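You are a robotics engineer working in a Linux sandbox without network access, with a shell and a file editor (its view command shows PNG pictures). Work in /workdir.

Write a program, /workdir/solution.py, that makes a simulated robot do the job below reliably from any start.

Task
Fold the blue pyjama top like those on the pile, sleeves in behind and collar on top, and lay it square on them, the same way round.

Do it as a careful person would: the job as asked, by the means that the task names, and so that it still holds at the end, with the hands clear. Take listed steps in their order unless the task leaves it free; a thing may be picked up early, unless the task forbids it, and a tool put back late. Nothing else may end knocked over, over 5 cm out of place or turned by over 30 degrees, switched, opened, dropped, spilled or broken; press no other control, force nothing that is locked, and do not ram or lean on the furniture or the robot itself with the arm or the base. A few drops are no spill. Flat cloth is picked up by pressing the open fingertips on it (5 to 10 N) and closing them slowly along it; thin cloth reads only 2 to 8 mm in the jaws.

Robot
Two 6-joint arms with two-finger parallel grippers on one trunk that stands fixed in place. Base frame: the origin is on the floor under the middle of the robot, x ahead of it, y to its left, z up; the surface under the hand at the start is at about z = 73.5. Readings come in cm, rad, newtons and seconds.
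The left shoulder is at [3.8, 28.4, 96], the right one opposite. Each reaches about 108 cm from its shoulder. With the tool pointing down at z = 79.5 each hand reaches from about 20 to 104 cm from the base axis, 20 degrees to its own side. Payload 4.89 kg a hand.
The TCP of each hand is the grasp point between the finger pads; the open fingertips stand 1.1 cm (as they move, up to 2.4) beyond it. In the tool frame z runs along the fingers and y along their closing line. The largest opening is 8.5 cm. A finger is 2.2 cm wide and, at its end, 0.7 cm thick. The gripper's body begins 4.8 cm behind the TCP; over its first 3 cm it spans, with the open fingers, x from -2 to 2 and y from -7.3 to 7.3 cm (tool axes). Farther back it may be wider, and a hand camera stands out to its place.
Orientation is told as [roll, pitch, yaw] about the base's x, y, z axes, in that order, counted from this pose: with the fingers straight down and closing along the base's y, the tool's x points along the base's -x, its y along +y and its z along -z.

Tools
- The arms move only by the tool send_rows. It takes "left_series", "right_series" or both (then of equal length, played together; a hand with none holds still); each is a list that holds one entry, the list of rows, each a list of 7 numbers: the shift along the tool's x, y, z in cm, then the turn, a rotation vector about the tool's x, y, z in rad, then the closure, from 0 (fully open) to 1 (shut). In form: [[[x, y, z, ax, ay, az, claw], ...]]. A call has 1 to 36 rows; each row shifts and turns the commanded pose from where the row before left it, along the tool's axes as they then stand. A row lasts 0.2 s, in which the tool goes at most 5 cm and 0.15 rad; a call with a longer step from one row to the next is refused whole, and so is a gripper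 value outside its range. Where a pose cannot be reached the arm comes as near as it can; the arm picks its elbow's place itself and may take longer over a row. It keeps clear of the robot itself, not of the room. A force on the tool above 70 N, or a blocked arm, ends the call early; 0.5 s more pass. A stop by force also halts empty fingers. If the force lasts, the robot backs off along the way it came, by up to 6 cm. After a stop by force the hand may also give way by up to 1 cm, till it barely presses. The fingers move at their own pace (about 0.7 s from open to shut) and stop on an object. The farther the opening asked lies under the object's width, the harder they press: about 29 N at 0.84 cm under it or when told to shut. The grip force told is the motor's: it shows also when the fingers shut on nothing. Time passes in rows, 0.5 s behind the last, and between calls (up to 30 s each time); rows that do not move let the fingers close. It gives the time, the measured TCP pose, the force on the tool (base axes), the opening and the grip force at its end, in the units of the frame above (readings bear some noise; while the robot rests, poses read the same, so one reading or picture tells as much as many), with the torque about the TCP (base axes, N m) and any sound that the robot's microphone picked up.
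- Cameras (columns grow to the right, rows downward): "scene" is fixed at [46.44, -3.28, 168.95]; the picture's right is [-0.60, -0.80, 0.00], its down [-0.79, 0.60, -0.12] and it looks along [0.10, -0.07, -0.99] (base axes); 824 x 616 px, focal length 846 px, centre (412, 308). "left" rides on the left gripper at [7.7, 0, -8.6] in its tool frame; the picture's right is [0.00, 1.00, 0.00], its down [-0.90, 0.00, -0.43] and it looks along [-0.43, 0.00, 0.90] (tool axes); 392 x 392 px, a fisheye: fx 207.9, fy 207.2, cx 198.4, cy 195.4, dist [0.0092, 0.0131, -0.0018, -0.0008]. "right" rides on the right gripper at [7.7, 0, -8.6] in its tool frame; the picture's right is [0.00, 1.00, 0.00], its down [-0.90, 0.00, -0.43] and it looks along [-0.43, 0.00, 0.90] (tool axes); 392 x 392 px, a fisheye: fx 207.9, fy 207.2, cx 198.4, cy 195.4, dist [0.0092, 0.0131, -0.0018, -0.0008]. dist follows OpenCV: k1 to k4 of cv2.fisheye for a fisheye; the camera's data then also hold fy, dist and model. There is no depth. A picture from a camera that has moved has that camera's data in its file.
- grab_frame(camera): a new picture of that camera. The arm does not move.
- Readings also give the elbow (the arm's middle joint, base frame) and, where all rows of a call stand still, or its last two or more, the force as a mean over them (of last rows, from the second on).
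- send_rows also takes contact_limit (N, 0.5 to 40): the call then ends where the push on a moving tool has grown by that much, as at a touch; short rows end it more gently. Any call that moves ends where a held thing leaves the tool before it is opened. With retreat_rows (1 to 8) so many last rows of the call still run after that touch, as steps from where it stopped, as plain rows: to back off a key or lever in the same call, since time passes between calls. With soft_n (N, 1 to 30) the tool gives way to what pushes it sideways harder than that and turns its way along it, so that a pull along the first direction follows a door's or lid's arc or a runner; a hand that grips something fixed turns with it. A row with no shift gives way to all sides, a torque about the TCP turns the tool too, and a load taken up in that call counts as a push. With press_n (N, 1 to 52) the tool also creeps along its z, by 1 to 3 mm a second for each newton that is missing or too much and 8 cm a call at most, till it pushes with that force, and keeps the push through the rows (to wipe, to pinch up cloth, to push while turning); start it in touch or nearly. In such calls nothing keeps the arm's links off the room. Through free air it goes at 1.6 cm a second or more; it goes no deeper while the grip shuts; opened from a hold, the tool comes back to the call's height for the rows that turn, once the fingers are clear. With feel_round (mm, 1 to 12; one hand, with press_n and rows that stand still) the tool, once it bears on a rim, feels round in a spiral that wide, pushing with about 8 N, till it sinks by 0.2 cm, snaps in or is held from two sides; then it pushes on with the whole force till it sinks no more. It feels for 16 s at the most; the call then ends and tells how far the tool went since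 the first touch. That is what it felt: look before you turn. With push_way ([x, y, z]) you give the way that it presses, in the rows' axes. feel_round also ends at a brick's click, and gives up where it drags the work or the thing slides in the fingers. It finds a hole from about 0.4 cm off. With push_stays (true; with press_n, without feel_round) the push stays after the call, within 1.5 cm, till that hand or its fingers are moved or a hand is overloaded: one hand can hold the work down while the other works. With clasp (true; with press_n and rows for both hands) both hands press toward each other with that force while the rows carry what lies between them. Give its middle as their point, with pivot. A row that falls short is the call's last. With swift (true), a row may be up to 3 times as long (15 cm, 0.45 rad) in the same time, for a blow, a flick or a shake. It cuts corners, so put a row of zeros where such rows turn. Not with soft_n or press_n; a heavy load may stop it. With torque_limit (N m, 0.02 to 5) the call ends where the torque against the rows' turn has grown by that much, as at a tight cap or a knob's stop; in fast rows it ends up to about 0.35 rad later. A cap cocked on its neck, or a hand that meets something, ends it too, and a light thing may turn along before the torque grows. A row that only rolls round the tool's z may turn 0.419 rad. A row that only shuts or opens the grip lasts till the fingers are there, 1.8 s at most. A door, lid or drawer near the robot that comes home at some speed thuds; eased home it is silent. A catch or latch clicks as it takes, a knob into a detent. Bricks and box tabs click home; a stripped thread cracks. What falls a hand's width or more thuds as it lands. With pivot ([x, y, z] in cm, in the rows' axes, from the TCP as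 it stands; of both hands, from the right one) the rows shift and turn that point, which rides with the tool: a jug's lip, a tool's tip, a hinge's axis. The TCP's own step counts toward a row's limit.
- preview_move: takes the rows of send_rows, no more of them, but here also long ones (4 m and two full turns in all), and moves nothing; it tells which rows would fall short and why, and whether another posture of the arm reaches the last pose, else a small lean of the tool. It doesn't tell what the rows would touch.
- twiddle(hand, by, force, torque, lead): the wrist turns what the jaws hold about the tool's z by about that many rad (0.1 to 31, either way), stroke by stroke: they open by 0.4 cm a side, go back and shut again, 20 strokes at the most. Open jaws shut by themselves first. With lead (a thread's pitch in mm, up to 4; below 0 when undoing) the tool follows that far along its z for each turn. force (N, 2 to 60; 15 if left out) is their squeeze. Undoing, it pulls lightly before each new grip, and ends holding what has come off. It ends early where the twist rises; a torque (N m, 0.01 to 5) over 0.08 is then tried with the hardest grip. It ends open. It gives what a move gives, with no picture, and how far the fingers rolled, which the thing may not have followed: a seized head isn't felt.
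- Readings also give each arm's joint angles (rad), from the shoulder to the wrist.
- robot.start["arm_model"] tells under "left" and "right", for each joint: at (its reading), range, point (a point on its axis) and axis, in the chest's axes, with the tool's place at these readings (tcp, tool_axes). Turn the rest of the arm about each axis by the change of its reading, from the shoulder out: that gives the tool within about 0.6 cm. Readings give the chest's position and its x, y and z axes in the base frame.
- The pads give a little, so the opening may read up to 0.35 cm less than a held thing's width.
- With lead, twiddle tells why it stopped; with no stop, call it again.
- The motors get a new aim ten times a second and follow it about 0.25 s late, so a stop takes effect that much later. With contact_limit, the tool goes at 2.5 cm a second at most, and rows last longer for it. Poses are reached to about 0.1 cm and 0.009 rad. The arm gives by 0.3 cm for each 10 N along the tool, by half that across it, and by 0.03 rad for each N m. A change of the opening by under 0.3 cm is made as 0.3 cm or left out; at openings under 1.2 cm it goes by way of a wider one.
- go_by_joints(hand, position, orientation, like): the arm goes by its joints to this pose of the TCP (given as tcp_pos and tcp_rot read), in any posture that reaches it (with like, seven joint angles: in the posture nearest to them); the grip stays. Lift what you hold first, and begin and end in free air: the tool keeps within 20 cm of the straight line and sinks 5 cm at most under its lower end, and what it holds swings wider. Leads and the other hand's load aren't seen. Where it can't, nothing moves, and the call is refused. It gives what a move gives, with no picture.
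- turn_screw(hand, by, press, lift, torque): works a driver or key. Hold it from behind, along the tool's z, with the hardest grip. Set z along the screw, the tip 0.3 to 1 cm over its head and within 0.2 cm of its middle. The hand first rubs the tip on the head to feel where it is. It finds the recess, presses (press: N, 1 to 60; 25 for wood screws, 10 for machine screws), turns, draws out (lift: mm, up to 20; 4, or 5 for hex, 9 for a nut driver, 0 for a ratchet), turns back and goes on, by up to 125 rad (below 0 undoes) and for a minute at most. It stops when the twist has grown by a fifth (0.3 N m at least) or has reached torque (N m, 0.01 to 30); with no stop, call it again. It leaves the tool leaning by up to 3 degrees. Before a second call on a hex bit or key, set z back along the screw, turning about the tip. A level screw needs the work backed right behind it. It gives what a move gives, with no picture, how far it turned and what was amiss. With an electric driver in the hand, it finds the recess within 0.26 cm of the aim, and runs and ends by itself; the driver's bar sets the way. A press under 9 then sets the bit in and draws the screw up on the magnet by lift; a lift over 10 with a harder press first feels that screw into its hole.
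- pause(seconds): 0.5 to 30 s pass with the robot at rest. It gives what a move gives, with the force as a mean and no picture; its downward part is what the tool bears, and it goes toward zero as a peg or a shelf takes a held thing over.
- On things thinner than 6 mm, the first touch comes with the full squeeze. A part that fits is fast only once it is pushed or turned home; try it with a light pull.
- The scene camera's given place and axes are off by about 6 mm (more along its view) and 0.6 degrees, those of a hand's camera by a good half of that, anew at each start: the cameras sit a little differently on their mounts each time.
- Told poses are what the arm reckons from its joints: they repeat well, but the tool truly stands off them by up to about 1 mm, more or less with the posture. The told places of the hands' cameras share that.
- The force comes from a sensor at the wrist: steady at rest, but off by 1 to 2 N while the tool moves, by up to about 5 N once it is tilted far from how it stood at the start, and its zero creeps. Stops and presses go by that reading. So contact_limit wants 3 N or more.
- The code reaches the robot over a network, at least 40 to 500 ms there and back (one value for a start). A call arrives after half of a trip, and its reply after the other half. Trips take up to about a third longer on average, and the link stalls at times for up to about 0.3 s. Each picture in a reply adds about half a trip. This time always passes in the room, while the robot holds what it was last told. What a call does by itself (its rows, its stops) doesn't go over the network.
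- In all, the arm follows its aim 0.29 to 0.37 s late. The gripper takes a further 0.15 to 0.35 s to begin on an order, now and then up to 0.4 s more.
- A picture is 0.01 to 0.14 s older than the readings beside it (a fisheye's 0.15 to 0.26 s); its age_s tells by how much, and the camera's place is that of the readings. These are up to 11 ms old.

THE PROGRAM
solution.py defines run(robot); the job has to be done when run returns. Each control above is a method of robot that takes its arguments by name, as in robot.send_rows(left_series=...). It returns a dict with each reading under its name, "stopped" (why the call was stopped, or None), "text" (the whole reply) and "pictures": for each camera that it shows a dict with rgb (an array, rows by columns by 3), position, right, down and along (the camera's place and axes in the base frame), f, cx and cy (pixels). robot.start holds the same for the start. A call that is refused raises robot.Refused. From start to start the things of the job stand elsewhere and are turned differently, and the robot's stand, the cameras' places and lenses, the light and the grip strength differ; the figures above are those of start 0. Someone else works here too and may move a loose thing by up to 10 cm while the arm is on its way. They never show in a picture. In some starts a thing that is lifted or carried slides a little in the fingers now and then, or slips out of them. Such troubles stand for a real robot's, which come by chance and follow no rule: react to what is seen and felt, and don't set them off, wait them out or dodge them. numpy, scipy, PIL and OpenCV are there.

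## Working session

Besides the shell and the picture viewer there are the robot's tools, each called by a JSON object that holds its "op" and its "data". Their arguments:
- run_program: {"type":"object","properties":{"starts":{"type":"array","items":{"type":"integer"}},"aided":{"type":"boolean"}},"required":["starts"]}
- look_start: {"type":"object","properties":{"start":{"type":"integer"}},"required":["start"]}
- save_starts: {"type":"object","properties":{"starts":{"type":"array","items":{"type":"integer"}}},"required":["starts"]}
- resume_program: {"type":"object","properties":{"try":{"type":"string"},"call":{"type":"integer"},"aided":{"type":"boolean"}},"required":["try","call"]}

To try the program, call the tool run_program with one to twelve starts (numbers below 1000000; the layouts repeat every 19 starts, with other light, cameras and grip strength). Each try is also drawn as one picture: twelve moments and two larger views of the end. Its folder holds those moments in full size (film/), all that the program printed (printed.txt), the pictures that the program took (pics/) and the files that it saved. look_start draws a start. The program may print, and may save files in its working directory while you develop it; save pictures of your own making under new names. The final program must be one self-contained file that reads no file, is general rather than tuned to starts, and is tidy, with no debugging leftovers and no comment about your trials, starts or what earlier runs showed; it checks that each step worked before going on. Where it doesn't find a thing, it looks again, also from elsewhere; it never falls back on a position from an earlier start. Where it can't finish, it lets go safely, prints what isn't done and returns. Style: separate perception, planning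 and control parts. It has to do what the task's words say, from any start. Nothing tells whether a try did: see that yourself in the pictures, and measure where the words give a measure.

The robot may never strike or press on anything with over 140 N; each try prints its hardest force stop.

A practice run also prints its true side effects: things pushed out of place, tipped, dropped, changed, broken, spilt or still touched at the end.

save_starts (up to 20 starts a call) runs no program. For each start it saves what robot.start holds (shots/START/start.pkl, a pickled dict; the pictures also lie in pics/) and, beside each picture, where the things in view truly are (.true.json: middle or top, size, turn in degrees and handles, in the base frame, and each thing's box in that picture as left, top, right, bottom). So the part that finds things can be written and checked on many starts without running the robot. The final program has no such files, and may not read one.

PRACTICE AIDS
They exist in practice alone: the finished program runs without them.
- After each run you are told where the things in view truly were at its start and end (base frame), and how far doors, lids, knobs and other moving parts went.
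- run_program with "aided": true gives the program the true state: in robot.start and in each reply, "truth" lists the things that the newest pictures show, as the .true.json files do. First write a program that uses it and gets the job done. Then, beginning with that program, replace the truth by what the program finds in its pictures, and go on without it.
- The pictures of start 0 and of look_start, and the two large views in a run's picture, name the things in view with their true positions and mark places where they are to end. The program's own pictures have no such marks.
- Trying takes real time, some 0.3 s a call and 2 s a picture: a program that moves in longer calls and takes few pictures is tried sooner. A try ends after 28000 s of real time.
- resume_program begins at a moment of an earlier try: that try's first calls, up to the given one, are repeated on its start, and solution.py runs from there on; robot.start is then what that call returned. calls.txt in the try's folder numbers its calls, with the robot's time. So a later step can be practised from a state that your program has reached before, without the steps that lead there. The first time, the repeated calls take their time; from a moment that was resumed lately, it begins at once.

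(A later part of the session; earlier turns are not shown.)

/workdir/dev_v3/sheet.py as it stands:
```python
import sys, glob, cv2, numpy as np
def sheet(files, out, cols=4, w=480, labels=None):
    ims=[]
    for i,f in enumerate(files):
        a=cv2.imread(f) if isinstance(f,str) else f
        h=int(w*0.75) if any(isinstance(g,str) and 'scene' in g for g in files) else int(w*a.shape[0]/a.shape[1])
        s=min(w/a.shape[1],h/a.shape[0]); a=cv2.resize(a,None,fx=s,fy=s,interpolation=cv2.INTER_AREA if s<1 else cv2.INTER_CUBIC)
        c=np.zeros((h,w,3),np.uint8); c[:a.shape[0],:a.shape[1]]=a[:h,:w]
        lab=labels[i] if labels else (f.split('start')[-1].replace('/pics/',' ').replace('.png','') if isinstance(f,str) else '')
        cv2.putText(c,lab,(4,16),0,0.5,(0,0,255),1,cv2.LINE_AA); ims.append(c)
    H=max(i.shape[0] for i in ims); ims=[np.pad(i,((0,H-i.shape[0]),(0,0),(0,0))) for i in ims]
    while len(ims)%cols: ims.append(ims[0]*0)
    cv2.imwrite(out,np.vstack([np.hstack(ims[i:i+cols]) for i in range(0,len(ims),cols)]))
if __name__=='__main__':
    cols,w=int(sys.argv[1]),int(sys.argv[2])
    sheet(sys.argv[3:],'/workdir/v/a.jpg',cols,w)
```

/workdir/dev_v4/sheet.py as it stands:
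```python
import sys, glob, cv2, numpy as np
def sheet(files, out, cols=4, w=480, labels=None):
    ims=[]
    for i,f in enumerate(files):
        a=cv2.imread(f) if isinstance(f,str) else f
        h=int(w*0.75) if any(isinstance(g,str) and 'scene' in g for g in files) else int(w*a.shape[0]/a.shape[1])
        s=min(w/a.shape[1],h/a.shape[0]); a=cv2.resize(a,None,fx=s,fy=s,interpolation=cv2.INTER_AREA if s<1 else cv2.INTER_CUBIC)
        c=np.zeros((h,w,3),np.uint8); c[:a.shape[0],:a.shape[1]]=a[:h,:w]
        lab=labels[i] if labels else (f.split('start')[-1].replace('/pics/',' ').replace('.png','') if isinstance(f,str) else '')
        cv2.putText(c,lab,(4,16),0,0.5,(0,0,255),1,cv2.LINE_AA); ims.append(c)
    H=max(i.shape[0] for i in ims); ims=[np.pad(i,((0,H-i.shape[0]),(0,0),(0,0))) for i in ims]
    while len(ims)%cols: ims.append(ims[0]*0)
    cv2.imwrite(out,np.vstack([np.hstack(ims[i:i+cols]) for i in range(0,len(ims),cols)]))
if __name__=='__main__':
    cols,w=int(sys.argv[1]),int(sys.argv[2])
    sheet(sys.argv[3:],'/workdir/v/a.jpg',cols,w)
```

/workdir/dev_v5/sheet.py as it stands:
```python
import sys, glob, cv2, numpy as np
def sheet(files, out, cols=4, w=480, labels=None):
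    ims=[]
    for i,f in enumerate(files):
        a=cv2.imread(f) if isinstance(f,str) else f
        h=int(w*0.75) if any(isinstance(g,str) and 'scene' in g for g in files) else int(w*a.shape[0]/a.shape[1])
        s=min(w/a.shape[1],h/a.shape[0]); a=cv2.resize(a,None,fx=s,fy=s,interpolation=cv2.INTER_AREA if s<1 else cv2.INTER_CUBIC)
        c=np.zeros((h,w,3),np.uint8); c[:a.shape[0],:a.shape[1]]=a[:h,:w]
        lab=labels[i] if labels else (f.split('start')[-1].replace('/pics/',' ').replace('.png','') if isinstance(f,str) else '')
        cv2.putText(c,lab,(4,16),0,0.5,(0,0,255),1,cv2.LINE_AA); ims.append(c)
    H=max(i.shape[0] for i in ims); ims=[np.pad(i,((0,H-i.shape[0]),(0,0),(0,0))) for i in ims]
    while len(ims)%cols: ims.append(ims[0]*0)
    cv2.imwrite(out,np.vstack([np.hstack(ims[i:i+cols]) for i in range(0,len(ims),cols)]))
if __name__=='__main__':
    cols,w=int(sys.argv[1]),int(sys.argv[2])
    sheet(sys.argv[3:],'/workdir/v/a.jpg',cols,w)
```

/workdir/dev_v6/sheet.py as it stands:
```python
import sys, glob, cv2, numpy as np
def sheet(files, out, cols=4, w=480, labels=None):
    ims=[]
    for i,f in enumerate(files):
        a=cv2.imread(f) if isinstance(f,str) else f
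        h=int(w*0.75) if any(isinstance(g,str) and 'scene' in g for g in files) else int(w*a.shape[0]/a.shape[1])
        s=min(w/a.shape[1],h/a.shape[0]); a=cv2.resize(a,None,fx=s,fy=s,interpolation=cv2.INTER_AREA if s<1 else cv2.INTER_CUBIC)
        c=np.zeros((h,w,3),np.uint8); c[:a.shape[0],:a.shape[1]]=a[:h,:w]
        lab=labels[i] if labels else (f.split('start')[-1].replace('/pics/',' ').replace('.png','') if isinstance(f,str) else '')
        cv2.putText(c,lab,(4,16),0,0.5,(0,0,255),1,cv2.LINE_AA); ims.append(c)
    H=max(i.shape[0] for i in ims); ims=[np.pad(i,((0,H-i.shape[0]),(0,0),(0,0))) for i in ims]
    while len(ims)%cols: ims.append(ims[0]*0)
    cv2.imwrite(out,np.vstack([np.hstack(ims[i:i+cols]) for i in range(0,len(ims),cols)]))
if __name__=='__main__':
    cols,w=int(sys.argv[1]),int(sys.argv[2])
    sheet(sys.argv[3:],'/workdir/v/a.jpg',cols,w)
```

```bash
cd /workdir; for s in 118 121 122 124 125 130 129 132 140 141 126 120; do echo "== $s"; grep -E "^(FLAT|SIDE|CRAMP|STRIP|INSET|PACKET|NUDGE|STACK|Start|Not|Try|Could|SITE)" runs/024_start$s/log.txt | cut -c1-200; done
```

```text
== 118
SITE [ 23.4 -16. ] 0.0 table [24.4 93.2 17.6] [(array([ 64.75, -18.93]), array([92.89, 16.51]))]
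FLAT [ 33.6  -25.45] -0.00 L 28.2 w 30.6 flat 0.510 marks 2 [26.3  20.38] [ 26.51 -23.82]
FLAT [ 24.47 -27.84] 0.03 L 41.9 w 31.2 flat 0.925 marks 0 [32.54 20.07] [ 33.78 -18.98]
FLAT [ 23.4  -16.19] -0.08 L 42.7 w 31.1 flat 0.959 marks 0 [32.99 21.3 ] [ 29.77 -23.5 ]
FLAT [ 25.04 -26.65] 0.01 L 41.8 w 31.0 flat 0.947 marks 0 [32.32 22.02] [ 30.2  -23.37]
FLAT [ 24.6  -16.82] -0.00 L 42.2 w 31.2 flat 0.959 marks 0 [31.99 22.04] [ 30.82 -23.77]
SIDE -1 [-9.1  -8.86 -9.23 -9.2  -9.17 -9.14 -9.1  -9.28 -9.24 -9.21]
SIDE 1 [8.53 8.85 8.97 8.89 9.01 9.13 9.05 9.17 9.29 9.22]
CRAMP 1.7 [ 66.69 -17.98]
STRIP [ 22.11 -17.09] -0.02 L 42.4 w 18.0
INSET 0.0 drawn 10.0
PACKET [ 50.58 -18.07] 3.13 L 23.3 w 18.6 marks [10.87  0.1 ] []
STACK union [-11.54 -10.29] [11.78  9.33] ('miss 1.3', array([ 0.25, -1.13]), 'turn -0.7') over 1.0
== 121
SITE [ 28.4 -16. ] 0.0 table [28.4  97.52 12.8 ] [(array([ 69.48, -23.69]), array([97.46, 11.85]))]
FLAT [ 41.14 -23.78] -0.02 L 26.9 w 30.8 flat 0.507 marks 3 [24.8  19.39] [ 23.44 -24.06]
FLAT [ 28.8  -27.53] 0.04 L 42.6 w 31.4 flat 0.951 marks 0 [33.42 22.56] [ 32.34 -19.43]
FLAT [ 28.05 -16.41] -0.03 L 43.2 w 31.6 flat 0.957 marks 0 [34.01 23.14] [ 30.99 -24.99]
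SIDE -1 [-9.41 -9.44 -9.27 -9.5  -9.53 -9.36 -9.19 -9.42 -9.65 -9.48]
SIDE 1 [8.53 8.78 9.03 9.09 9.14 9.19 9.04 9.1  8.95 8.6 ]
CRAMP 0.9 [ 71.14 -19.43]
STRIP [ 27.31 -16.71] -0.05 L 42.5 w 18.5
INSET 0.0 drawn 8.1
PACKET [ 53.83 -17.67] 3.11 L 24.1 w 19.0 marks [11.48  0.43] []
STACK union [-12.01 -10.07] [12.12  9.98] ('miss 1.1', array([ 0.07, -0.8 ]), 'turn -1.2') over 0.8
== 122
SITE [ 34. -18.] 0.0 table [ 34.  104.6  17.8] [(array([ 74.76, -18.78]), array([104.42,  17.25]))]
FLAT [ 46.74 -26.68] -0.03 L 27.0 w 30.1 flat 0.503 marks 3 [24.07 20.01] [ 23.15 -22.84]
FLAT [ 35.8  -29.31] 0.02 L 41.1 w 30.6 flat 0.900 marks 0 [33.6  19.85] [ 31.25 -18.32]
FLAT [ 35.   -18.27] -0.01 L 41.5 w 30.6 flat 0.926 marks 0 [35.14 19.16] [ 29.96 -24.71]
FLAT [ 36.4  -28.99] -0.01 L 41.4 w 30.7 flat 0.927 marks 0 [33.06 20.82] [ 31.37 -23.79]
FLAT [ 35.8  -18.65] 0.02 L 41.5 w 30.7 flat 0.924 marks 0 [31.33 20.55] [ 31.23 -24.05]
FLAT [ 36.87 -29.51] -0.01 L 41.4 w 30.6 flat 0.933 marks 0 [33.08 20.33] [ 29.83 -23.51]
FLAT [ 35.73 -18.25] -0.01 L 41.7 w 30.7 flat 0.939 marks 0 [33.73 19.88] [ 30.63 -23.34]
SIDE -1 [-7.54 -8.15 -8.37 -8.78 -9.   -9.01 -9.02 -9.44 -9.65 -9.66]
SIDE 1 [8.27 8.65 9.03 9.41 9.38 9.36 9.14 8.92 8.9  8.67]
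CRAMP 2.0 [ 77.09 -18.95]
STRIP [ 32.55 -18.15] -0.01 L 42.4 w 18.2
INSET 0.0 drawn 8.5
PACKET [ 59.81 -17.45] -3.09 L 23.1 w 19.0 marks [10.72 -0.31] []
STACK union [-11.52 -10.78] [11.22 10.54] ('miss 1.2', array([-0.12, -1.1 ]), 'turn -0.3') over 1.4
== 124
SITE [ 22.8 -16. ] 0.0 table [19.8 88.4 32.4] [(array([59.59, -3.74]), array([88.01, 31.63]))]
FLAT [ 31.95 -21.71] -0.02 L 28.2 w 31.2 flat 0.521 marks 2 [26.44 19.87] [ 27.57 -24.12]
FLAT [ 22.8  -24.49] 0.03 L 42.1 w 31.6 flat 0.914 marks 0 [31.8  19.33] [ 35.07 -18.19]
FLAT [ 22.8  -16.32] -0.03 L 42.6 w 31.3 flat 0.945 marks 0 [32.81 20.11] [ 32.84 -20.71]
FLAT [ 23.55 -23.83] -0.03 L 42.6 w 31.2 flat 0.946 marks 0 [32.23 20.63] [ 32.09 -20.59]
FLAT [ 23.4  -16.49] 0.00 L 42.6 w 31.6 flat 0.951 marks 0 [32.07 20.38] [ 30.72 -23.62]
FLAT [ 23.17 -24.1 ] 0.01 L 42.4 w 31.2 flat 0.952 marks 0 [31.62 20.8 ] [ 31.  -23.8]
FLAT [ 23.8  -17.23] 0.02 L 42.5 w 31.6 flat 0.950 marks 0 [31.93 20.52] [ 31.42 -24.28]
SIDE -1 [-8.38 -8.49 -8.4  -8.71 -9.02 -8.93 -8.84 -8.95 -8.86 -8.77]
SIDE 1 [8.24 8.68 8.92 9.15 9.39 9.43 9.27 9.31 9.55 9.39]
STRIP [ 23.2  -17.73] -0.00 L 43.0 w 18.0
INSET 0.0 drawn 8.3
PACKET [ 50.25 -18.3 ] 3.11 L 23.2 w 18.2 marks [10.12  0.52] []
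STACK union [-13.    -9.69] [11.09 11.16] ('miss 1.3', array([-0.61, -0.04]), 'turn 3.9') over 1.8
== 125
SITE [ 35.2 -20. ] 0.0 table [ 34.2 103.4  27.6] [(array([74.18, -8.86]), array([103.69,  27.45]))]
FLAT [ 45.8  -29.88] -0.01 L 28.1 w 31.1 flat 0.520 marks 2 [25.41 21.31] [ 26.02 -24.69]
FLAT [ 35.4  -31.48] 0.00 L 42.4 w 31.4 flat 0.933 marks 0 [30.61 20.66] [ 34.39 -18.34]
FLAT [ 34.79 -21.41] -0.03 L 42.6 w 31.6 flat 0.952 marks 0 [30.66 22.28] [ 30.67 -24.35]
SIDE -1 [-8.74 -8.84 -9.14 -9.24 -9.54 -9.63 -9.73 -9.83 -9.93 -9.63]
SIDE 1 [7.96 8.26 8.76 9.06 9.36 9.45 9.36 9.46 9.36 9.46]
STRIP [ 33.38 -21.77] -0.06 L 43.8 w 18.7
INSET 0.0 drawn 6.5
PACKET [ 59.69 -23.47] 3.09 L 23.6 w 19.3 marks [11.15 -0.08] []
STACK union [-12.02 -11.11] [11.61  9.66] ('miss 1.4', array([-0.36, -1.26]), 'turn -0.6') over 1.8
== 130
SITE [ 29.8 -24. ] 0.09999999999999999 table [28.8 97.8 23.4] [(array([ 69.53, -14.1 ]), array([97.4, 22.5]))]
FLAT [ 56.85 -49.93] 1.79 L 34.0 w 26.4 flat 0.523 marks 0 [19.2 16.2] [ 32.29 -17.34]
FLAT [ 30.83 -37.87] 0.12 L 42.0 w 28.7 flat 0.905 marks 6 [31.59 23.93] [ 32.4  -22.08]
FLAT [49.28  8.45] -1.39 L 42.6 w 28.0 flat 0.867 marks 0 [32.92 18.75] [ 35.98 -18.19]
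FLAT [ 30.55 -35.5 ] 0.17 L 43.3 w 30.4 flat 0.907 marks 0 [33.59 18.6 ] [ 34.96 -20.37]
FLAT [ 29.39 -24.41] 0.06 L 43.3 w 30.4 flat 0.910 marks 0 [33.62 19.46] [ 34.63 -21.07]
FLAT [ 31.6  -33.74] 0.04 L 42.8 w 31.4 flat 0.939 marks 0 [32.15 22.44] [ 35.6  -19.94]
FLAT [ 29.79 -24.89] 0.09 L 43.0 w 30.8 flat 0.937 marks 0 [33.31 22.85] [ 35.25 -20.33]
FLAT [ 31.39 -33.63] 0.04 L 42.9 w 31.4 flat 0.941 marks 0 [32.05 23.9 ] [ 36.43 -19.13]
FLAT [ 30.35 -24.77] 0.11 L 42.9 w 31.6 flat 0.937 marks 0 [32.74 23.85] [ 36.19 -19.55]
SIDE -1 [-8.81 -9.05 -9.28 -9.29 -9.33 -9.52 -9.4  -9.43 -9.47 -9.5 ]
SIDE 1 [8.9  9.03 8.96 8.89 8.82 8.76 8.89 8.82 8.95 8.49]
STRIP [ 30.39 -24.63] 0.05 L 43.1 w 18.2
INSET 0.2 drawn 4.8
PACKET [ 54.01 -24.5 ] -3.06 L 23.6 w 19.0 marks [10.75 -0.09] []
STACK union [-11.75 -10.74] [12.07 11.23] ('miss 1.2', array([ 0.45, -1.08]), 'turn -0.6') over 1.9
== 129
SITE [ 38.2 -14. ] 0.0 table [ 39.2 108.6  13. ] [(array([ 79.61, -23.93]), array([108.81,  12.56]))]
FLAT [ 50.98 -23.72] 0.07 L 27.4 w 29.7 flat 0.498 marks 3 [26.18 19.19] [ 22.84 -24.09]
FLAT [ 39.18 -25.34] 0.01 L 42.2 w 30.6 flat 0.919 marks 0 [32.03 21.64] [ 33.25 -18.97]
FLAT [ 39.35 -26.29] 0.08 L 42.4 w 31.3 flat 0.952 marks 0 [30.58 22.04] [ 32.48 -20.46]
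FLAT [ 38.31 -14.63] -0.03 L 42.7 w 31.2 flat 0.964 marks 0 [31.18 24.37] [ 30.41 -23.47]
SIDE -1 [-9.01 -9.47 -9.71 -9.75 -9.8  -9.84 -9.49 -9.53 -9.37 -9.22]
SIDE 1 [8.77 9.06 9.15 9.44 9.53 9.42 9.31 9.41 9.3  9.19]
CRAMP 1.2 [ 80.99 -17.72]
STRIP [ 36.2 -14.6] -0.07 L 43.0 w 18.9
INSET 0.0 drawn 9.5
PACKET [ 65.39 -16.31] 3.11 L 23.5 w 20.0 marks [10.61  0.21] []
STACK union [-11.68 -11.42] [11.95  9.87] ('miss 2.6', array([ 0.3 , -1.91]), 'turn -3.4') over 2.1
== 132
SITE [ 37.8 -22. ] 0.0 table [ 37.8 108.2   3. ] [(array([ 79.05, -33.59]), array([108.67,   2.58]))]
FLAT [ 50.19 -30.28] 0.07 L 28.5 w 30.1 flat 0.514 marks 2 [26.24 19.49] [ 24.24 -23.28]
FLAT [ 38.6  -30.37] -0.00 L 42.4 w 31.0 flat 0.945 marks 0 [31.8  21.57] [ 30.6  -20.23]
FLAT [ 39.4  -30.57] 0.01 L 42.0 w 31.2 flat 0.940 marks 0 [31.55 23.17] [ 31.27 -19.63]
FLAT [ 38.29 -22.21] -0.04 L 42.4 w 31.2 flat 0.962 marks 0 [31.81 23.3 ] [ 29.67 -23.43]
SIDE -1 [-9.01 -9.21 -9.61 -9.59 -9.4  -9.2  -9.   -9.19 -9.19 -9.38]
SIDE 1 [9.26 9.48 9.51 9.54 9.77 9.59 9.82 9.85 9.68 9.31]
CRAMP 0.6 [ 80.4  -24.79]
STRIP [ 36.87 -22.67] -0.04 L 42.4 w 19.0
INSET 0.0 drawn 8.0
PACKET [ 62.6  -23.29] 3.14 L 23.8 w 20.1 marks [11.4  1.1] []
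STACK union [-11.31 -11.03] [12.22 10.02] ('miss 2.7', array([ 1.16, -1.81]), 'turn -4.3') over 1.6
== 140
SITE [ 28.8 -24. ] 0.0 table [28.8 98.8 13. ] [(array([ 69.74, -23.59]), array([98.84, 12.26]))]
FLAT [ 41.8  -32.64] 0.03 L 26.6 w 30.3 flat 0.489 marks 3 [24.91 19.41] [ 23.21 -23.56]
FLAT [ 28.8  -34.85] -0.00 L 43.0 w 31.1 flat 0.932 marks 0 [32.4  20.05] [ 33.6  -18.55]
FLAT [ 30.6  -35.14] -0.01 L 41.6 w 31.0 flat 0.922 marks 0 [31.24 21.58] [ 33.34 -18.21]
FLAT [ 29.99 -24.42] -0.03 L 41.5 w 30.7 flat 0.936 marks 0 [31.44 21.47] [ 29.08 -24.41]
FLAT [ 30.92 -35.55] 0.03 L 41.0 w 31.0 flat 0.925 marks 0 [31.09 21.71] [ 29.03 -24.05]
FLAT [ 30.67 -24.39] -0.02 L 41.3 w 30.8 flat 0.928 marks 0 [31.6  21.48] [ 30.29 -23.75]
FLAT [ 31.77 -35.11] -0.01 L 41.1 w 31.0 flat 0.933 marks 0 [31.62 21.63] [ 29.86 -23.59]
FLAT [ 30.92 -24.7 ] 0.02 L 41.6 w 31.0 flat 0.941 marks 0 [32.81 21.  ] [ 30.73 -23.37]
SIDE -1 [-8.57 -8.95 -8.94 -8.73 -8.91 -8.7  -8.69 -8.87 -8.86 -8.84]
SIDE 1 [8.55 8.99 9.02 9.06 9.3  9.13 9.17 9.21 9.04 8.88]
CRAMP 1.2 [ 72.01 -25.26]
STRIP [ 28.8  -25.18] -0.00 L 41.8 w 18.0
INSET 0.0 drawn 7.7
PACKET [ 53.4  -25.71] 3.13 L 22.9 w 18.8 marks [10.38  0.69] []
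STACK union [-10.94 -10.48] [11.69  9.34] ('miss 2.2', array([ 0.77, -1.43]), 'turn -3.9') over 1.2
== 141
SITE [ 34. -20.] 0.0 table [ 34.  103.8  17.6] [(array([ 74.43, -18.88]), array([104.1 ,  17.41]))]
FLAT [ 46.79 -28.73] 0.02 L 28.0 w 30.6 flat 0.526 marks 3 [25.01 21.66] [ 23.81 -21.32]
FLAT [ 34.95 -31.64] 0.01 L 42.0 w 31.2 flat 0.925 marks 0 [31.97 21.38] [ 32.39 -18.63]
FLAT [ 35.   -31.76] -0.02 L 41.3 w 31.2 flat 0.913 marks 0 [32.28 23.11] [ 32.82 -17.69]
FLAT [ 34.39 -20.31] -0.04 L 42.1 w 31.2 flat 0.947 marks 0 [33.13 23.78] [ 28.53 -23.83]
SIDE -1 [-9.14 -9.33 -9.49 -9.69 -9.67 -9.45 -9.23 -9.21 -9.19 -8.77]
SIDE 1 [8.46 8.87 8.88 9.09 9.1  9.32 9.33 9.14 9.15 8.96]
CRAMP 0.6 [ 76.22 -22.87]
STRIP [ 33.01 -21.04] -0.04 L 42.5 w 18.6
INSET 0.0 drawn 8.0
PACKET [ 59.33 -22.53] 3.08 L 23.2 w 19.1 marks [10.5   0.26] []
STACK union [-11.33 -10.16] [11.65  9.98] ('miss 1.1', array([-0.09, -0.84]), 'turn -1.1') over 0.8
== 126
SITE [39. -8.] 0.0 table [ 39.  109.6  32.6] [(array([80.03, -4.43]), array([110.12,  32.55]))]
FLAT [ 50.85 -17.2 ] 0.02 L 27.3 w 30.6 flat 0.498 marks 2 [25.55 20.31] [ 24.91 -23.08]
FLAT [ 40.23 -20.11] 0.06 L 42.6 w 31.7 flat 0.958 marks 0 [32.16 22.66] [ 29.96 -21.49]
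FLAT [ 40.36 -19.58] -0.02 L 42.4 w 31.4 flat 0.947 marks 0 [30.74 23.64] [ 34.23 -18.1 ]
FLAT [38.77 -8.49] -0.03 L 43.0 w 31.6 flat 0.960 marks 0 [32.16 24.02] [ 31.56 -25.02]
SIDE -1 [-8.66 -8.88 -9.12 -9.34 -9.17 -8.99 -9.01 -9.03 -9.06 -8.88]
SIDE 1 [8.95 9.55 9.73 9.73 9.73 9.72 9.72 9.69 9.51 9.29]
STRIP [38.02 -8.77] -0.04 L 43.5 w 18.7
INSET 0.0 drawn 7.0
PACKET [64.6  -8.75] -3.13 L 24.6 w 19.8 marks [11.83  0.47] []
STACK union [-12.93 -10.51] [12.29 10.38] ('miss 1.3', array([-0.43, -1.2 ]), 'turn -0.7') over 1.5
== 120
SITE [ 22.4 -16. ] 0.0 table [19.4 88.2 33. ] [(array([59.41, -3.99]), array([87.95, 32.29]))]
FLAT [ 32.99 -25.33] 0.02 L 27.5 w 31.3 flat 0.519 marks 3 [26.82 19.99] [ 23.9  -24.76]
FLAT [ 22.65 -28.14] 0.05 L 42.6 w 31.5 flat 0.926 marks 0 [31.58 19.79] [ 35.1  -18.03]
FLAT [ 22.35 -27.73] 0.09 L 42.4 w 31.9 flat 0.929 marks 0 [31.55 20.25] [ 34.59 -18.17]
FLAT [ 22.33 -16.43] -0.03 L 42.8 w 31.8 flat 0.939 marks 0 [32.17 20.05] [ 33.18 -19.53]
FLAT [ 22.56 -27.47] -0.01 L 43.1 w 31.5 flat 0.939 marks 0 [31.9  20.48] [ 34.96 -18.7 ]
FLAT [ 22.49 -16.49] -0.01 L 43.3 w 31.6 flat 0.943 marks 0 [32.49 20.26] [ 32.2  -24.95]
FLAT [ 23.2  -26.58] -0.02 L 43.3 w 31.6 flat 0.943 marks 0 [32.24 20.55] [ 33.05 -24.64]
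FLAT [ 22.39 -16.09] -0.02 L 43.5 w 31.7 flat 0.939 marks 0 [31.83 21.25] [ 32.45 -24.95]
SIDE -1 [ -8.97  -9.13  -9.08  -9.24  -9.59  -9.75  -9.5   -9.86 -10.21 -10.37]
SIDE 1 [8.43 9.02 9.01 9.2  9.19 9.38 9.37 9.36 9.55 9.34]
STRIP [ 22.03 -16.31] -0.05 L 43.8 w 18.7
INSET 0.0 drawn 8.7
PACKET [ 49.88 -18.38] 3.07 L 23.5 w 19.1 marks [10.67  0.23] []
STACK union [-12.12 -10.77] [11.69  9.7 ] ('miss 1.4', array([-0.12, -1.25]), 'turn -0.6') over 1.3
```

```bash
cd /workdir/dev; python3 w2.py 024 "118 121 122 124 125 130 129 132 140 141 126 120" last 2>&1 | tail -15
```

```text
(no output)
```

View /workdir/v/a.jpg

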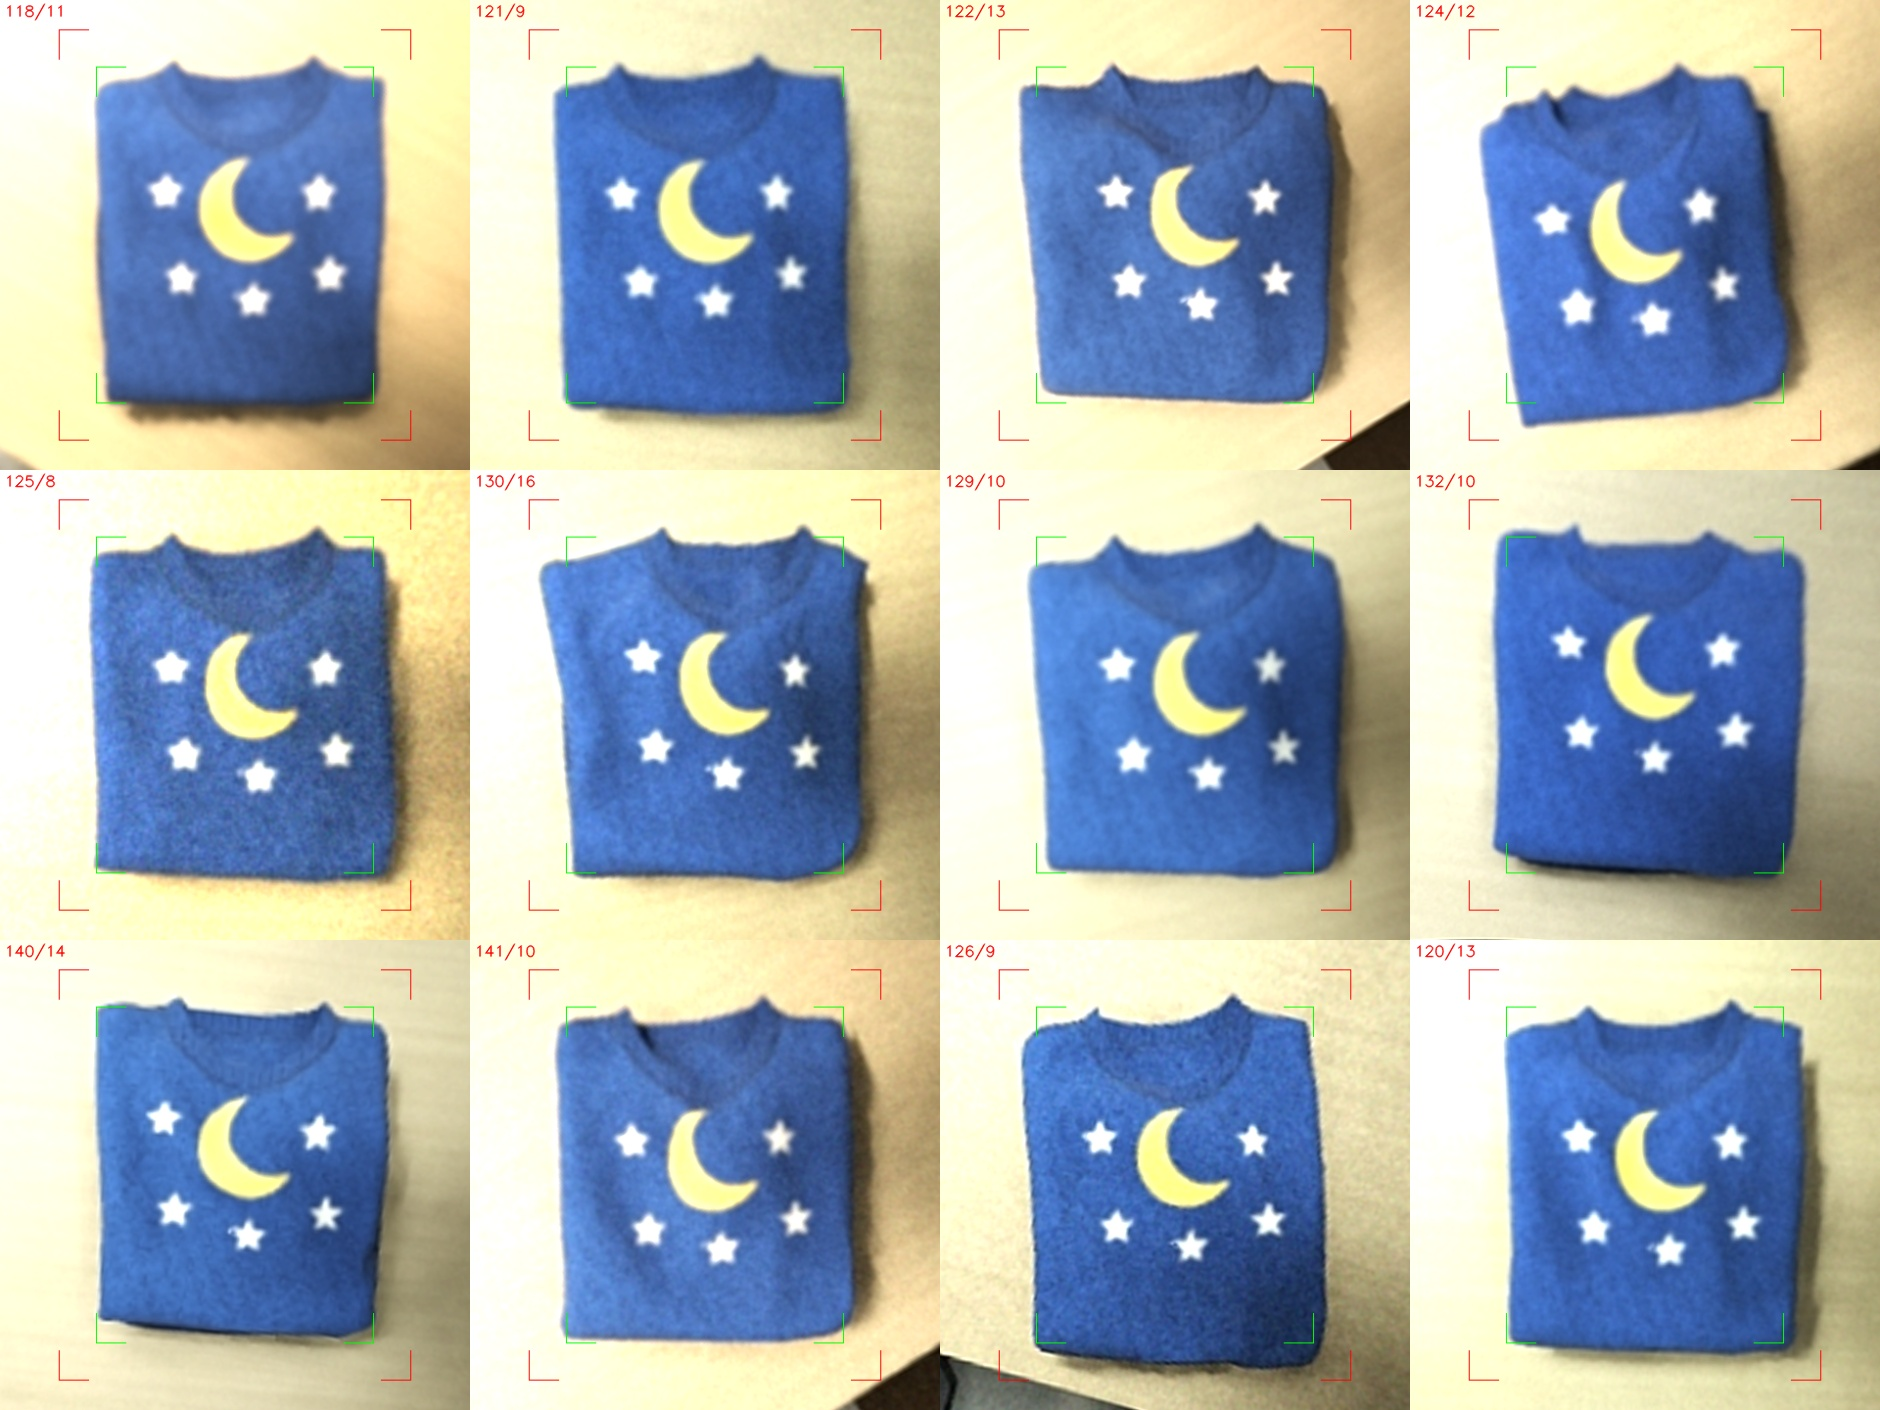

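```bash
cd /workdir/dev; cp -r /workdir/dev /workdir/dev_v8; cat mk.sh; cat a_geom.py; cat devhead.py
```

```text
#!/bin/bash
cd /workdir/dev; cat "$@" > /workdir/solution.py; python3 -m py_compile /workdir/solution.py && echo built
"""Folds a pyjama top like those on its pile and lays it on them.

Lengths are in cm and angles in rad, in the robot's base frame.
"""
import itertools

import cv2
import numpy as np
from scipy import ndimage, optimize
from scipy.spatial import ConvexHull
from scipy.spatial.transform import Rotation

HANDS = ("left", "right")
TABLE_Z = 73.5
TIP = 2.4                   # how far the shut fingertips stand beyond the TCP
JAW = 8.5                   # largest opening
TOUCH_Z = TABLE_Z + TIP     # height of the TCP with the shut fingertips on the table
UPRIGHT = np.zeros(2)       # no lean of the wrist

# Half the outline of the top as it lies flat: (from the hem toward the collar, from the middle line).
PATTERN = np.array([(0, 15.3), (25, 15.8), (25, 19.8), (32.3, 23.6), (37.5, 15.8), (41, 7), (42.7, 5.2), (41.9, 0)])
PATTERN = np.vstack([PATTERN, PATTERN[-2::-1] * [1, -1]])
TOP_LENGTH, BODY_WIDTH = PATTERN[:, 0].max(), 2 * PATTERN[0, 1]


class Trouble(Exception):
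    """A step did not work out."""


class Missed(Trouble):
    """The cloth was not taken up, so the step can be tried again."""


class Spoilt(Trouble):
    """The cloth slipped or came to lie badly, so it has to be spread anew."""


class OutOfReach(Spoilt):
    """The cloth lies where the arms cannot do the next step."""


class Hidden(Spoilt):
    """The loose top is nowhere to be seen on the table."""


# --------------------------------------------------------------------------- geometry

def unit(v):
    return np.asarray(v, float) / max(np.linalg.norm(v), 1e-9)


def perp(v):
    return np.array([-v[1], v[0]])


def heading(v):
    return float(np.arctan2(v[1], v[0]))


def direction(angle):
    return np.array([np.cos(angle), np.sin(angle)])


def wrap(angle):
    return (angle + np.pi) % (2 * np.pi) - np.pi


def distance(a, b):
    return float(np.linalg.norm(np.asarray(a, float) - b))


def excess(value):
    return np.maximum(value, 0.0)


def rim(polygon, pieces=6):
    """Points along the sides of a polygon."""
    share = np.arange(pieces)[:, None, None] / pieces
    return (polygon * (1 - share) + np.roll(polygon, 1, axis=0) * share).reshape(-1, 2)


def pose(xy, z, yaw=0.0, lean=UPRIGHT, gap=0.0):
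    """A hand's pose: place, yaw, the way and angle that its wrist leans, and its opening."""
    return np.array([xy[0], xy[1], z, yaw, lean[0], lean[1], gap], float)


PARKED = {"left": pose((38.0, 40.0), TABLE_Z + 40, gap=JAW), "right": pose((38.0, -40.0), TABLE_Z + 40, gap=JAW)}


def changed(p, xy=None, z=None, yaw=None, lean=None, gap=None):
    q = np.array(p, float)
    for where, value in ((slice(0, 2), xy), (2, z), (3, yaw), (slice(4, 6), lean), (6, gap)):
        if value is not None:
            q[where] = value
    return q


def tool_axes(poses):
    """The tool's axes as matrix columns, for one pose or for rows of poses."""
    p = np.asarray(poses, float)
    zero = np.zeros_like(p[..., 0])
    lean = Rotation.from_rotvec(np.stack([-p[..., 5], p[..., 4], zero], -1))
    spin = Rotation.from_rotvec(np.stack([zero, zero, p[..., 3]], -1))
    return (lean * spin).as_matrix() * [-1.0, 1.0, -1.0]


def densify(paths, step=4.8, turn=0.14):
    """Cuts the hands' equally long lists of poses into short steps, without the first poses."""
    rows = {hand: [] for hand in paths}
    for i in range(1, len(next(iter(paths.values())))):
        count = 1
        for path in paths.values():
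            d = path[i] - path[i - 1]
            swing = np.hypot(d[3], np.hypot(d[4], d[5])) * 1.04
            count = max(count, int(np.ceil(np.linalg.norm(d[:3]) / step)), int(np.ceil(swing / turn)))
        for hand, path in paths.items():
            rows[hand] += [path[i - 1] + (path[i] - path[i - 1]) * (k + 1) / count for k in range(count)]
    return {hand: np.array(r) for hand, r in rows.items()}


def hull(points):
    return points[ConvexHull(points).vertices]


class Frame:
    """Axes on the table: `up` runs from a garment's hem to its collar, `across` to the left of that."""

    def __init__(self, origin, up):
        self.origin, self.up = np.array(origin[:2], float), unit(up)
        self.across = perp(self.up)

    def at(self, along, across=0.0):
        return self.origin + np.multiply.outer(along, self.up) + np.multiply.outer(across, self.across)

    def of(self, xy):
        return (np.asarray(xy)[..., :2] - self.origin) @ np.array([self.up, self.across]).T

    def rectangle(self, length, width):
        return self.at(np.array([0, 0, length, length]), np.array([-1, 1, 1, -1]) * width / 2)

    def turned(self, angle, about):
        """The frame turned about the point that lies `about` cm up from its origin."""
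        up = direction(heading(self.up) + angle)
        return Frame(self.at(about) - about * up, up)


class Block:
    """An upright obstacle on a convex ground plan."""

    def __init__(self, polygon, top):
        self.sides, self.top = ConvexHull(polygon).equations, top

    def beside(self, xy):
        return (xy @ self.sides[:, :2].T + self.sides[:, 2]).max(-1)

    def gap(self, points):
        out, over = self.beside(points[..., :2]), points[..., 2] - self.top
        return np.hypot(excess(out), excess(over)) - excess(-np.maximum(out, over))


class Camera:
    """One picture with its pinhole or fisheye model; `mount` corrects its place, its aim and its focal length."""

    def __init__(self, data, mount=None):
        self.data = data
        self.rgb = np.asarray(data["rgb"])
        self.pos = np.array(data["position"], float)
        self.axes = np.array([data["right"], data["down"], data["along"]], float).T
        self.focal = np.array([data["f"], data.get("fy", data["f"])], float)
        if mount is not None:
            self.pos = self.pos + self.axes @ mount[:3]
            self.axes = self.axes @ Rotation.from_rotvec(mount[3:6]).as_matrix()
            self.focal *= 1 + mount[6]
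        self.centre = np.array([data["cx"], data["cy"]], float) - 0.5
        self.dist = np.array(data["dist"], float) if data.get("model") == "fisheye" else None

    def _bend(self, angle):
        a2, k = np.minimum(angle, 1.5) ** 2, self.dist
        return 1 + a2 * (k[0] + a2 * (k[1] + a2 * (k[2] + a2 * k[3])))

    def project(self, points):
        q = (np.asarray(points, float) - self.pos) @ self.axes
        if self.dist is None:
            return q[..., :2] / np.maximum(q[..., 2:], 1e-3) * self.focal + self.centre
        radius = np.maximum(np.hypot(q[..., 0], q[..., 1]), 1e-9)
        angle = np.arctan2(radius, q[..., 2])
        return q[..., :2] * (angle * self._bend(angle) / radius)[..., None] * self.focal + self.centre

    def on_plane(self, pixels, z):
        m = (np.asarray(pixels, float) - self.centre) / self.focal
        if self.dist is None:
            ray = np.concatenate([m, np.ones_like(m[..., :1])], -1)
        else:
            bent = angle = np.maximum(np.linalg.norm(m, axis=-1), 1e-9)
            for _ in range(8):
                angle = bent / self._bend(angle)
            ray = np.concatenate([m * (np.sin(angle) / bent)[..., None], np.cos(angle)[..., None]], -1)
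        ray = ray @ self.axes.T
        return self.pos + ray * ((z - self.pos[2]) / ray[..., 2])[..., None]


class ArmModel:
    """Where an arm's links lie for given poses of its hand, with the elbow up."""

    RADII = np.array([6.5, 7.5, 4.8, 4.3, 4.3, 4.3, 2.4, 1.4, 2.6])
    FINGERS = 7

    def __init__(self, start, hand):
        model = start["arm_model"][hand]
        origin = np.array(start["chest position"], float)
        joints, axes = np.array(model["point"], float) + origin, np.array(model["axis"], float)
        side = axes[1]
        self.base = joints[0]
        self.upper, self.fore = (np.linalg.norm(v - (v @ side) * side)
                                 for v in (joints[3] - joints[0], joints[4] - joints[3]))
        self.offsets = [(joints[i] - joints[0]) @ side for i in (1, 3, 5)]
        self.link = abs((joints[6] - joints[5]) @ axes[5])
        self.tool = abs((np.array(model["tcp"]) + origin - joints[5]) @ axes[6])

    def links(self, poses):
        """Returns the room left in the joints (cm, below 0 if none) and both ends of each link."""
        poses = np.atleast_2d(poses)
        tcp, axes = poses[:, :3], tool_axes(poses)
        x, y, z = axes[..., 0], axes[..., 1], axes[..., 2]
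        wrist = tcp - self.tool * z
        v = wrist - self.base
        azimuth = np.arctan2(v[:, 1], v[:, 0]) - np.arcsin(np.clip(self.offsets[2] / np.hypot(v[:, 0], v[:, 1]), -1, 1))
        out = np.stack([np.cos(azimuth), np.sin(azimuth), 0 * azimuth], -1)
        side = np.stack([-out[:, 1], out[:, 0], out[:, 2]], -1)
        fifth = np.cross(z, side)
        fifth /= np.linalg.norm(fifth, axis=1, keepdims=True)
        knuckle = wrist - self.link * fifth
        ahead, above = ((knuckle - self.base) * out).sum(1), knuckle[:, 2] - self.base[2]
        span = np.hypot(ahead, above)
        rise = np.arctan2(above, ahead) + np.arccos(
            np.clip((span ** 2 + self.upper ** 2 - self.fore ** 2) / (2 * span * self.upper), -1, 1))
        elbow = self.base + self.upper * (np.cos(rise)[:, None] * out + np.sin(rise)[:, None] * [0, 0, 1.0])
        spin = np.arctan2((np.cross(x, fifth) * -z).sum(1), -(x * fifth).sum(1))
        spin = poses[:, 3] - azimuth + wrap(spin - poses[:, 3] + azimuth)
        room = np.min([self.upper + self.fore - 1.2 - span, ahead - 14, np.hypot(v[:, 0], v[:, 1]) - 28.5,
                       25 * (2.85 - np.abs(spin)), 30 * (0.9 - np.abs((z * side).sum(1)))], axis=0)
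        inward = side * np.sign(self.offsets[2])
        fore_end = knuckle + side * (self.offsets[1] - self.offsets[2])
        inner, outer = elbow + side * self.offsets[0], elbow + side * self.offsets[1]
        body, tips = (2.3 + poses[:, 6:] / 4) * y, excess(poses[:, 6:] / 2 - 0.3) * y
        ends = [(self.base + side * self.offsets[0], inner), (inner + 2 * inward, outer), (outer, fore_end),
                (fore_end - 2 * inward, knuckle), (knuckle - 2.5 * fifth, wrist), (wrist - 2.5 * z, tcp - 9 * z),
                (tcp - 6 * z - body, tcp - 6 * z + body), (tcp + z - tips - 0.01 * x, tcp + z + tips),
                (tcp - 10 * z, tcp - 8.8 * z + 8 * x)]
        return room, np.stack([e[0] for e in ends], 1), np.stack([e[1] for e in ends], 1)


def link_gap(one, two):
    """The least distance between two arms' links, for each pair of poses."""
    points = one[1][:, :, None] + (one[2] - one[1])[:, :, None] * np.linspace(0, 1, 9)[:, None]
    along = (two[2] - two[1])[:, None, None]
    v = points[:, :, :, None] - two[1][:, None, None]
    share = np.clip((v * along).sum(-1) / (along * along).sum(-1), 0, 1)
    gaps = np.linalg.norm(v - share[..., None] * along, axis=-1).min(2)
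    return (gaps - ArmModel.RADII[:, None] - ArmModel.RADII).min((1, 2))


import os, builtins, time, pickle
_LOG = open("log.txt", "a")
_T0 = time.time()
def print(*a, **k):
    k.pop("flush", None)
    builtins.print(*a, **k, file=_LOG, flush=True)
START = int(os.getcwd().split("start")[-1].split("_")[0]) if "start" in os.getcwd() else -1
np.set_printoptions(precision=2, suppress=True, linewidth=200)
def LOG(arms, rows, arrived, options):
    L = arms.reading
    print("  mv t=%.1f w=%.0f n=%d" % (L["time"], time.time() - _T0, len(next(iter(rows.values())))), options or "",
          *[f"| {h[0]} {arms.measured(h)[:6]} g{L[h+'_finger_gap']} F{L[h+'_force']}" for h in rows],
          "" if arrived or options else "SHORT " + str([l for l in L["text"].split("\n") if "short" in l or "stopped" in l]))
def SAVE(tag, view, centre, marks=(), half=32):
    c = np.round(to_cells(centre)).astype(int); n = int(half / CELL)
    im = np.pad(view.image, ((n, n), (n, n), (0, 0)))[c[0]:c[0] + 2 * n, c[1]:c[1] + 2 * n]
    im = np.clip(cv2.resize(np.ascontiguousarray(im[::-1, ::-1, ::-1]), None, fx=2, fy=2, interpolation=cv2.INTER_CUBIC), 0, 255).astype(np.uint8)
    for m in marks:
        m = np.atleast_2d(m)
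        q = np.round((2 * n - 1 - (to_cells(m) - c + n))[:, ::-1] * 2).astype(np.int32)
        if len(q) == 1: cv2.circle(im, tuple(map(int, q[0])), 4, (0, 0, 255), 1)
        else: cv2.polylines(im, [q], len(q) > 2, (0, 255, 0), 1)
    cv2.imwrite(f"o_{tag}.png", im)
    pickle.dump(view.camera.data, open(f"cam_{tag}.pkl", "wb"))
def truth(r, name="blue pyjama top"):
    return [x for x in (r.get("truth") or []) if x["name"] == name]
_N = [0]
def TRUE(frame):
    return [(x["own_corners"], x["neck"], x["top_z"]) for x in truth(frame)]
def SEEN(eyes, view, shape):
    _N[0] += 1; eyes.dev = (str(_N[0]), view, shape.centre)
    print("VIEW", _N[0], "area %.0f" % shape.area, shape.centre, TRUE(eyes.arms.last_frame))
    SAVE(*eyes.dev)
def MARK(eyes, plan):
    SAVE(*eyes.dev, [g.spot + np.outer([-0.5, 0.5], g.closing) * g.opening for g, _ in plan.values()] + [p[-1][:2] for _, p in plan.values()])
def STACKED(job, packet, frame, goal, shape):
    P = job.room.pile; loc = P.frame.of(shape.points)
    SAVE(*job.eyes.dev, [P.plan] + ([frame.rectangle(packet.length, packet.width)] if frame else []))
    import shutil; shutil.copy("o_%s.png" % job.eyes.dev[0], "o_end.png")
    print("STACK union", loc.min(0), loc.max(0), frame and ("miss %.1f" % packet.miss(frame, goal), goal.of(frame.at(packet.length / 2)) - (packet.length / 2, 0), "turn %.1f" % np.degrees(wrap(heading(frame.up) - heading(goal.up)))), "over %.1f" % P.overhang(shape))
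    items = truth(job.arms.last_frame, "folded pyjama top"); me = truth(job.arms.last_frame)
    if items and me:
        it = max(items, key=lambda x: x["centre"][2]); F = Frame(it["centre"], direction(np.radians(it["yaw"] + 90)))
        if F.up @ P.frame.up < 0: F = Frame(F.origin, -F.up)
        me = me[0]
        print("TRUE pile", [(P.frame.of(np.array(x["centre"])), x["yaw"]) for x in items], "corners", *F.of(np.array(me["corners"])), "neck", F.of(np.array(me["neck"])), me["neck"][2], "own", *F.of(np.array(me["own_corners"])), "top", me["top_z"])
def SPLIT(job, paths):
    kind, job.split, A = job.split, None, job.arms
    if kind == "collar":
        for up in (2.0, 5.0):
            A.follow({h: [changed(p[0], xy=A.aim[h][:2], z=p[0][2] + up, gap=0.0)] for h, p in paths.items()})
        return paths
    p = paths["right"]; done = 0
    for back in (5, 3):
        k = len(p) - back; A.carry({"right": p[done:k + 1]}); done = k
        cam = A.picture("right"); pickle.dump(cam.data, open(f"cam_tow{back}.pkl", "wb")); cv2.imwrite(f"k_tow{back}.png", cam.rgb[..., ::-1])
        P = job.room.pile
        for me in truth(A.last_frame): print("MID", P.frame.of(A.aim["right"]), "neck", P.frame.of(np.array(me["neck"])), me["neck"][2], "corners", *P.frame.of(np.array(me["corners"])))
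    return {"right": p[done:]}
def SIDEVIEWS(job):
    P = job.room.pile
    for k, (yaw, slant) in enumerate(((0.0, 0.85), (0.0, -0.85))):
        try:
            v = job.eyes.look(P.centre, 27, P.top, yaw, slant)
            cv2.imwrite(f"side_{k}.png", v.camera.rgb[..., ::-1]); pickle.dump(v.camera.data, open(f"cam_side{k}.pkl", "wb"))
        except Trouble as e:
            print("no side view", e)
```

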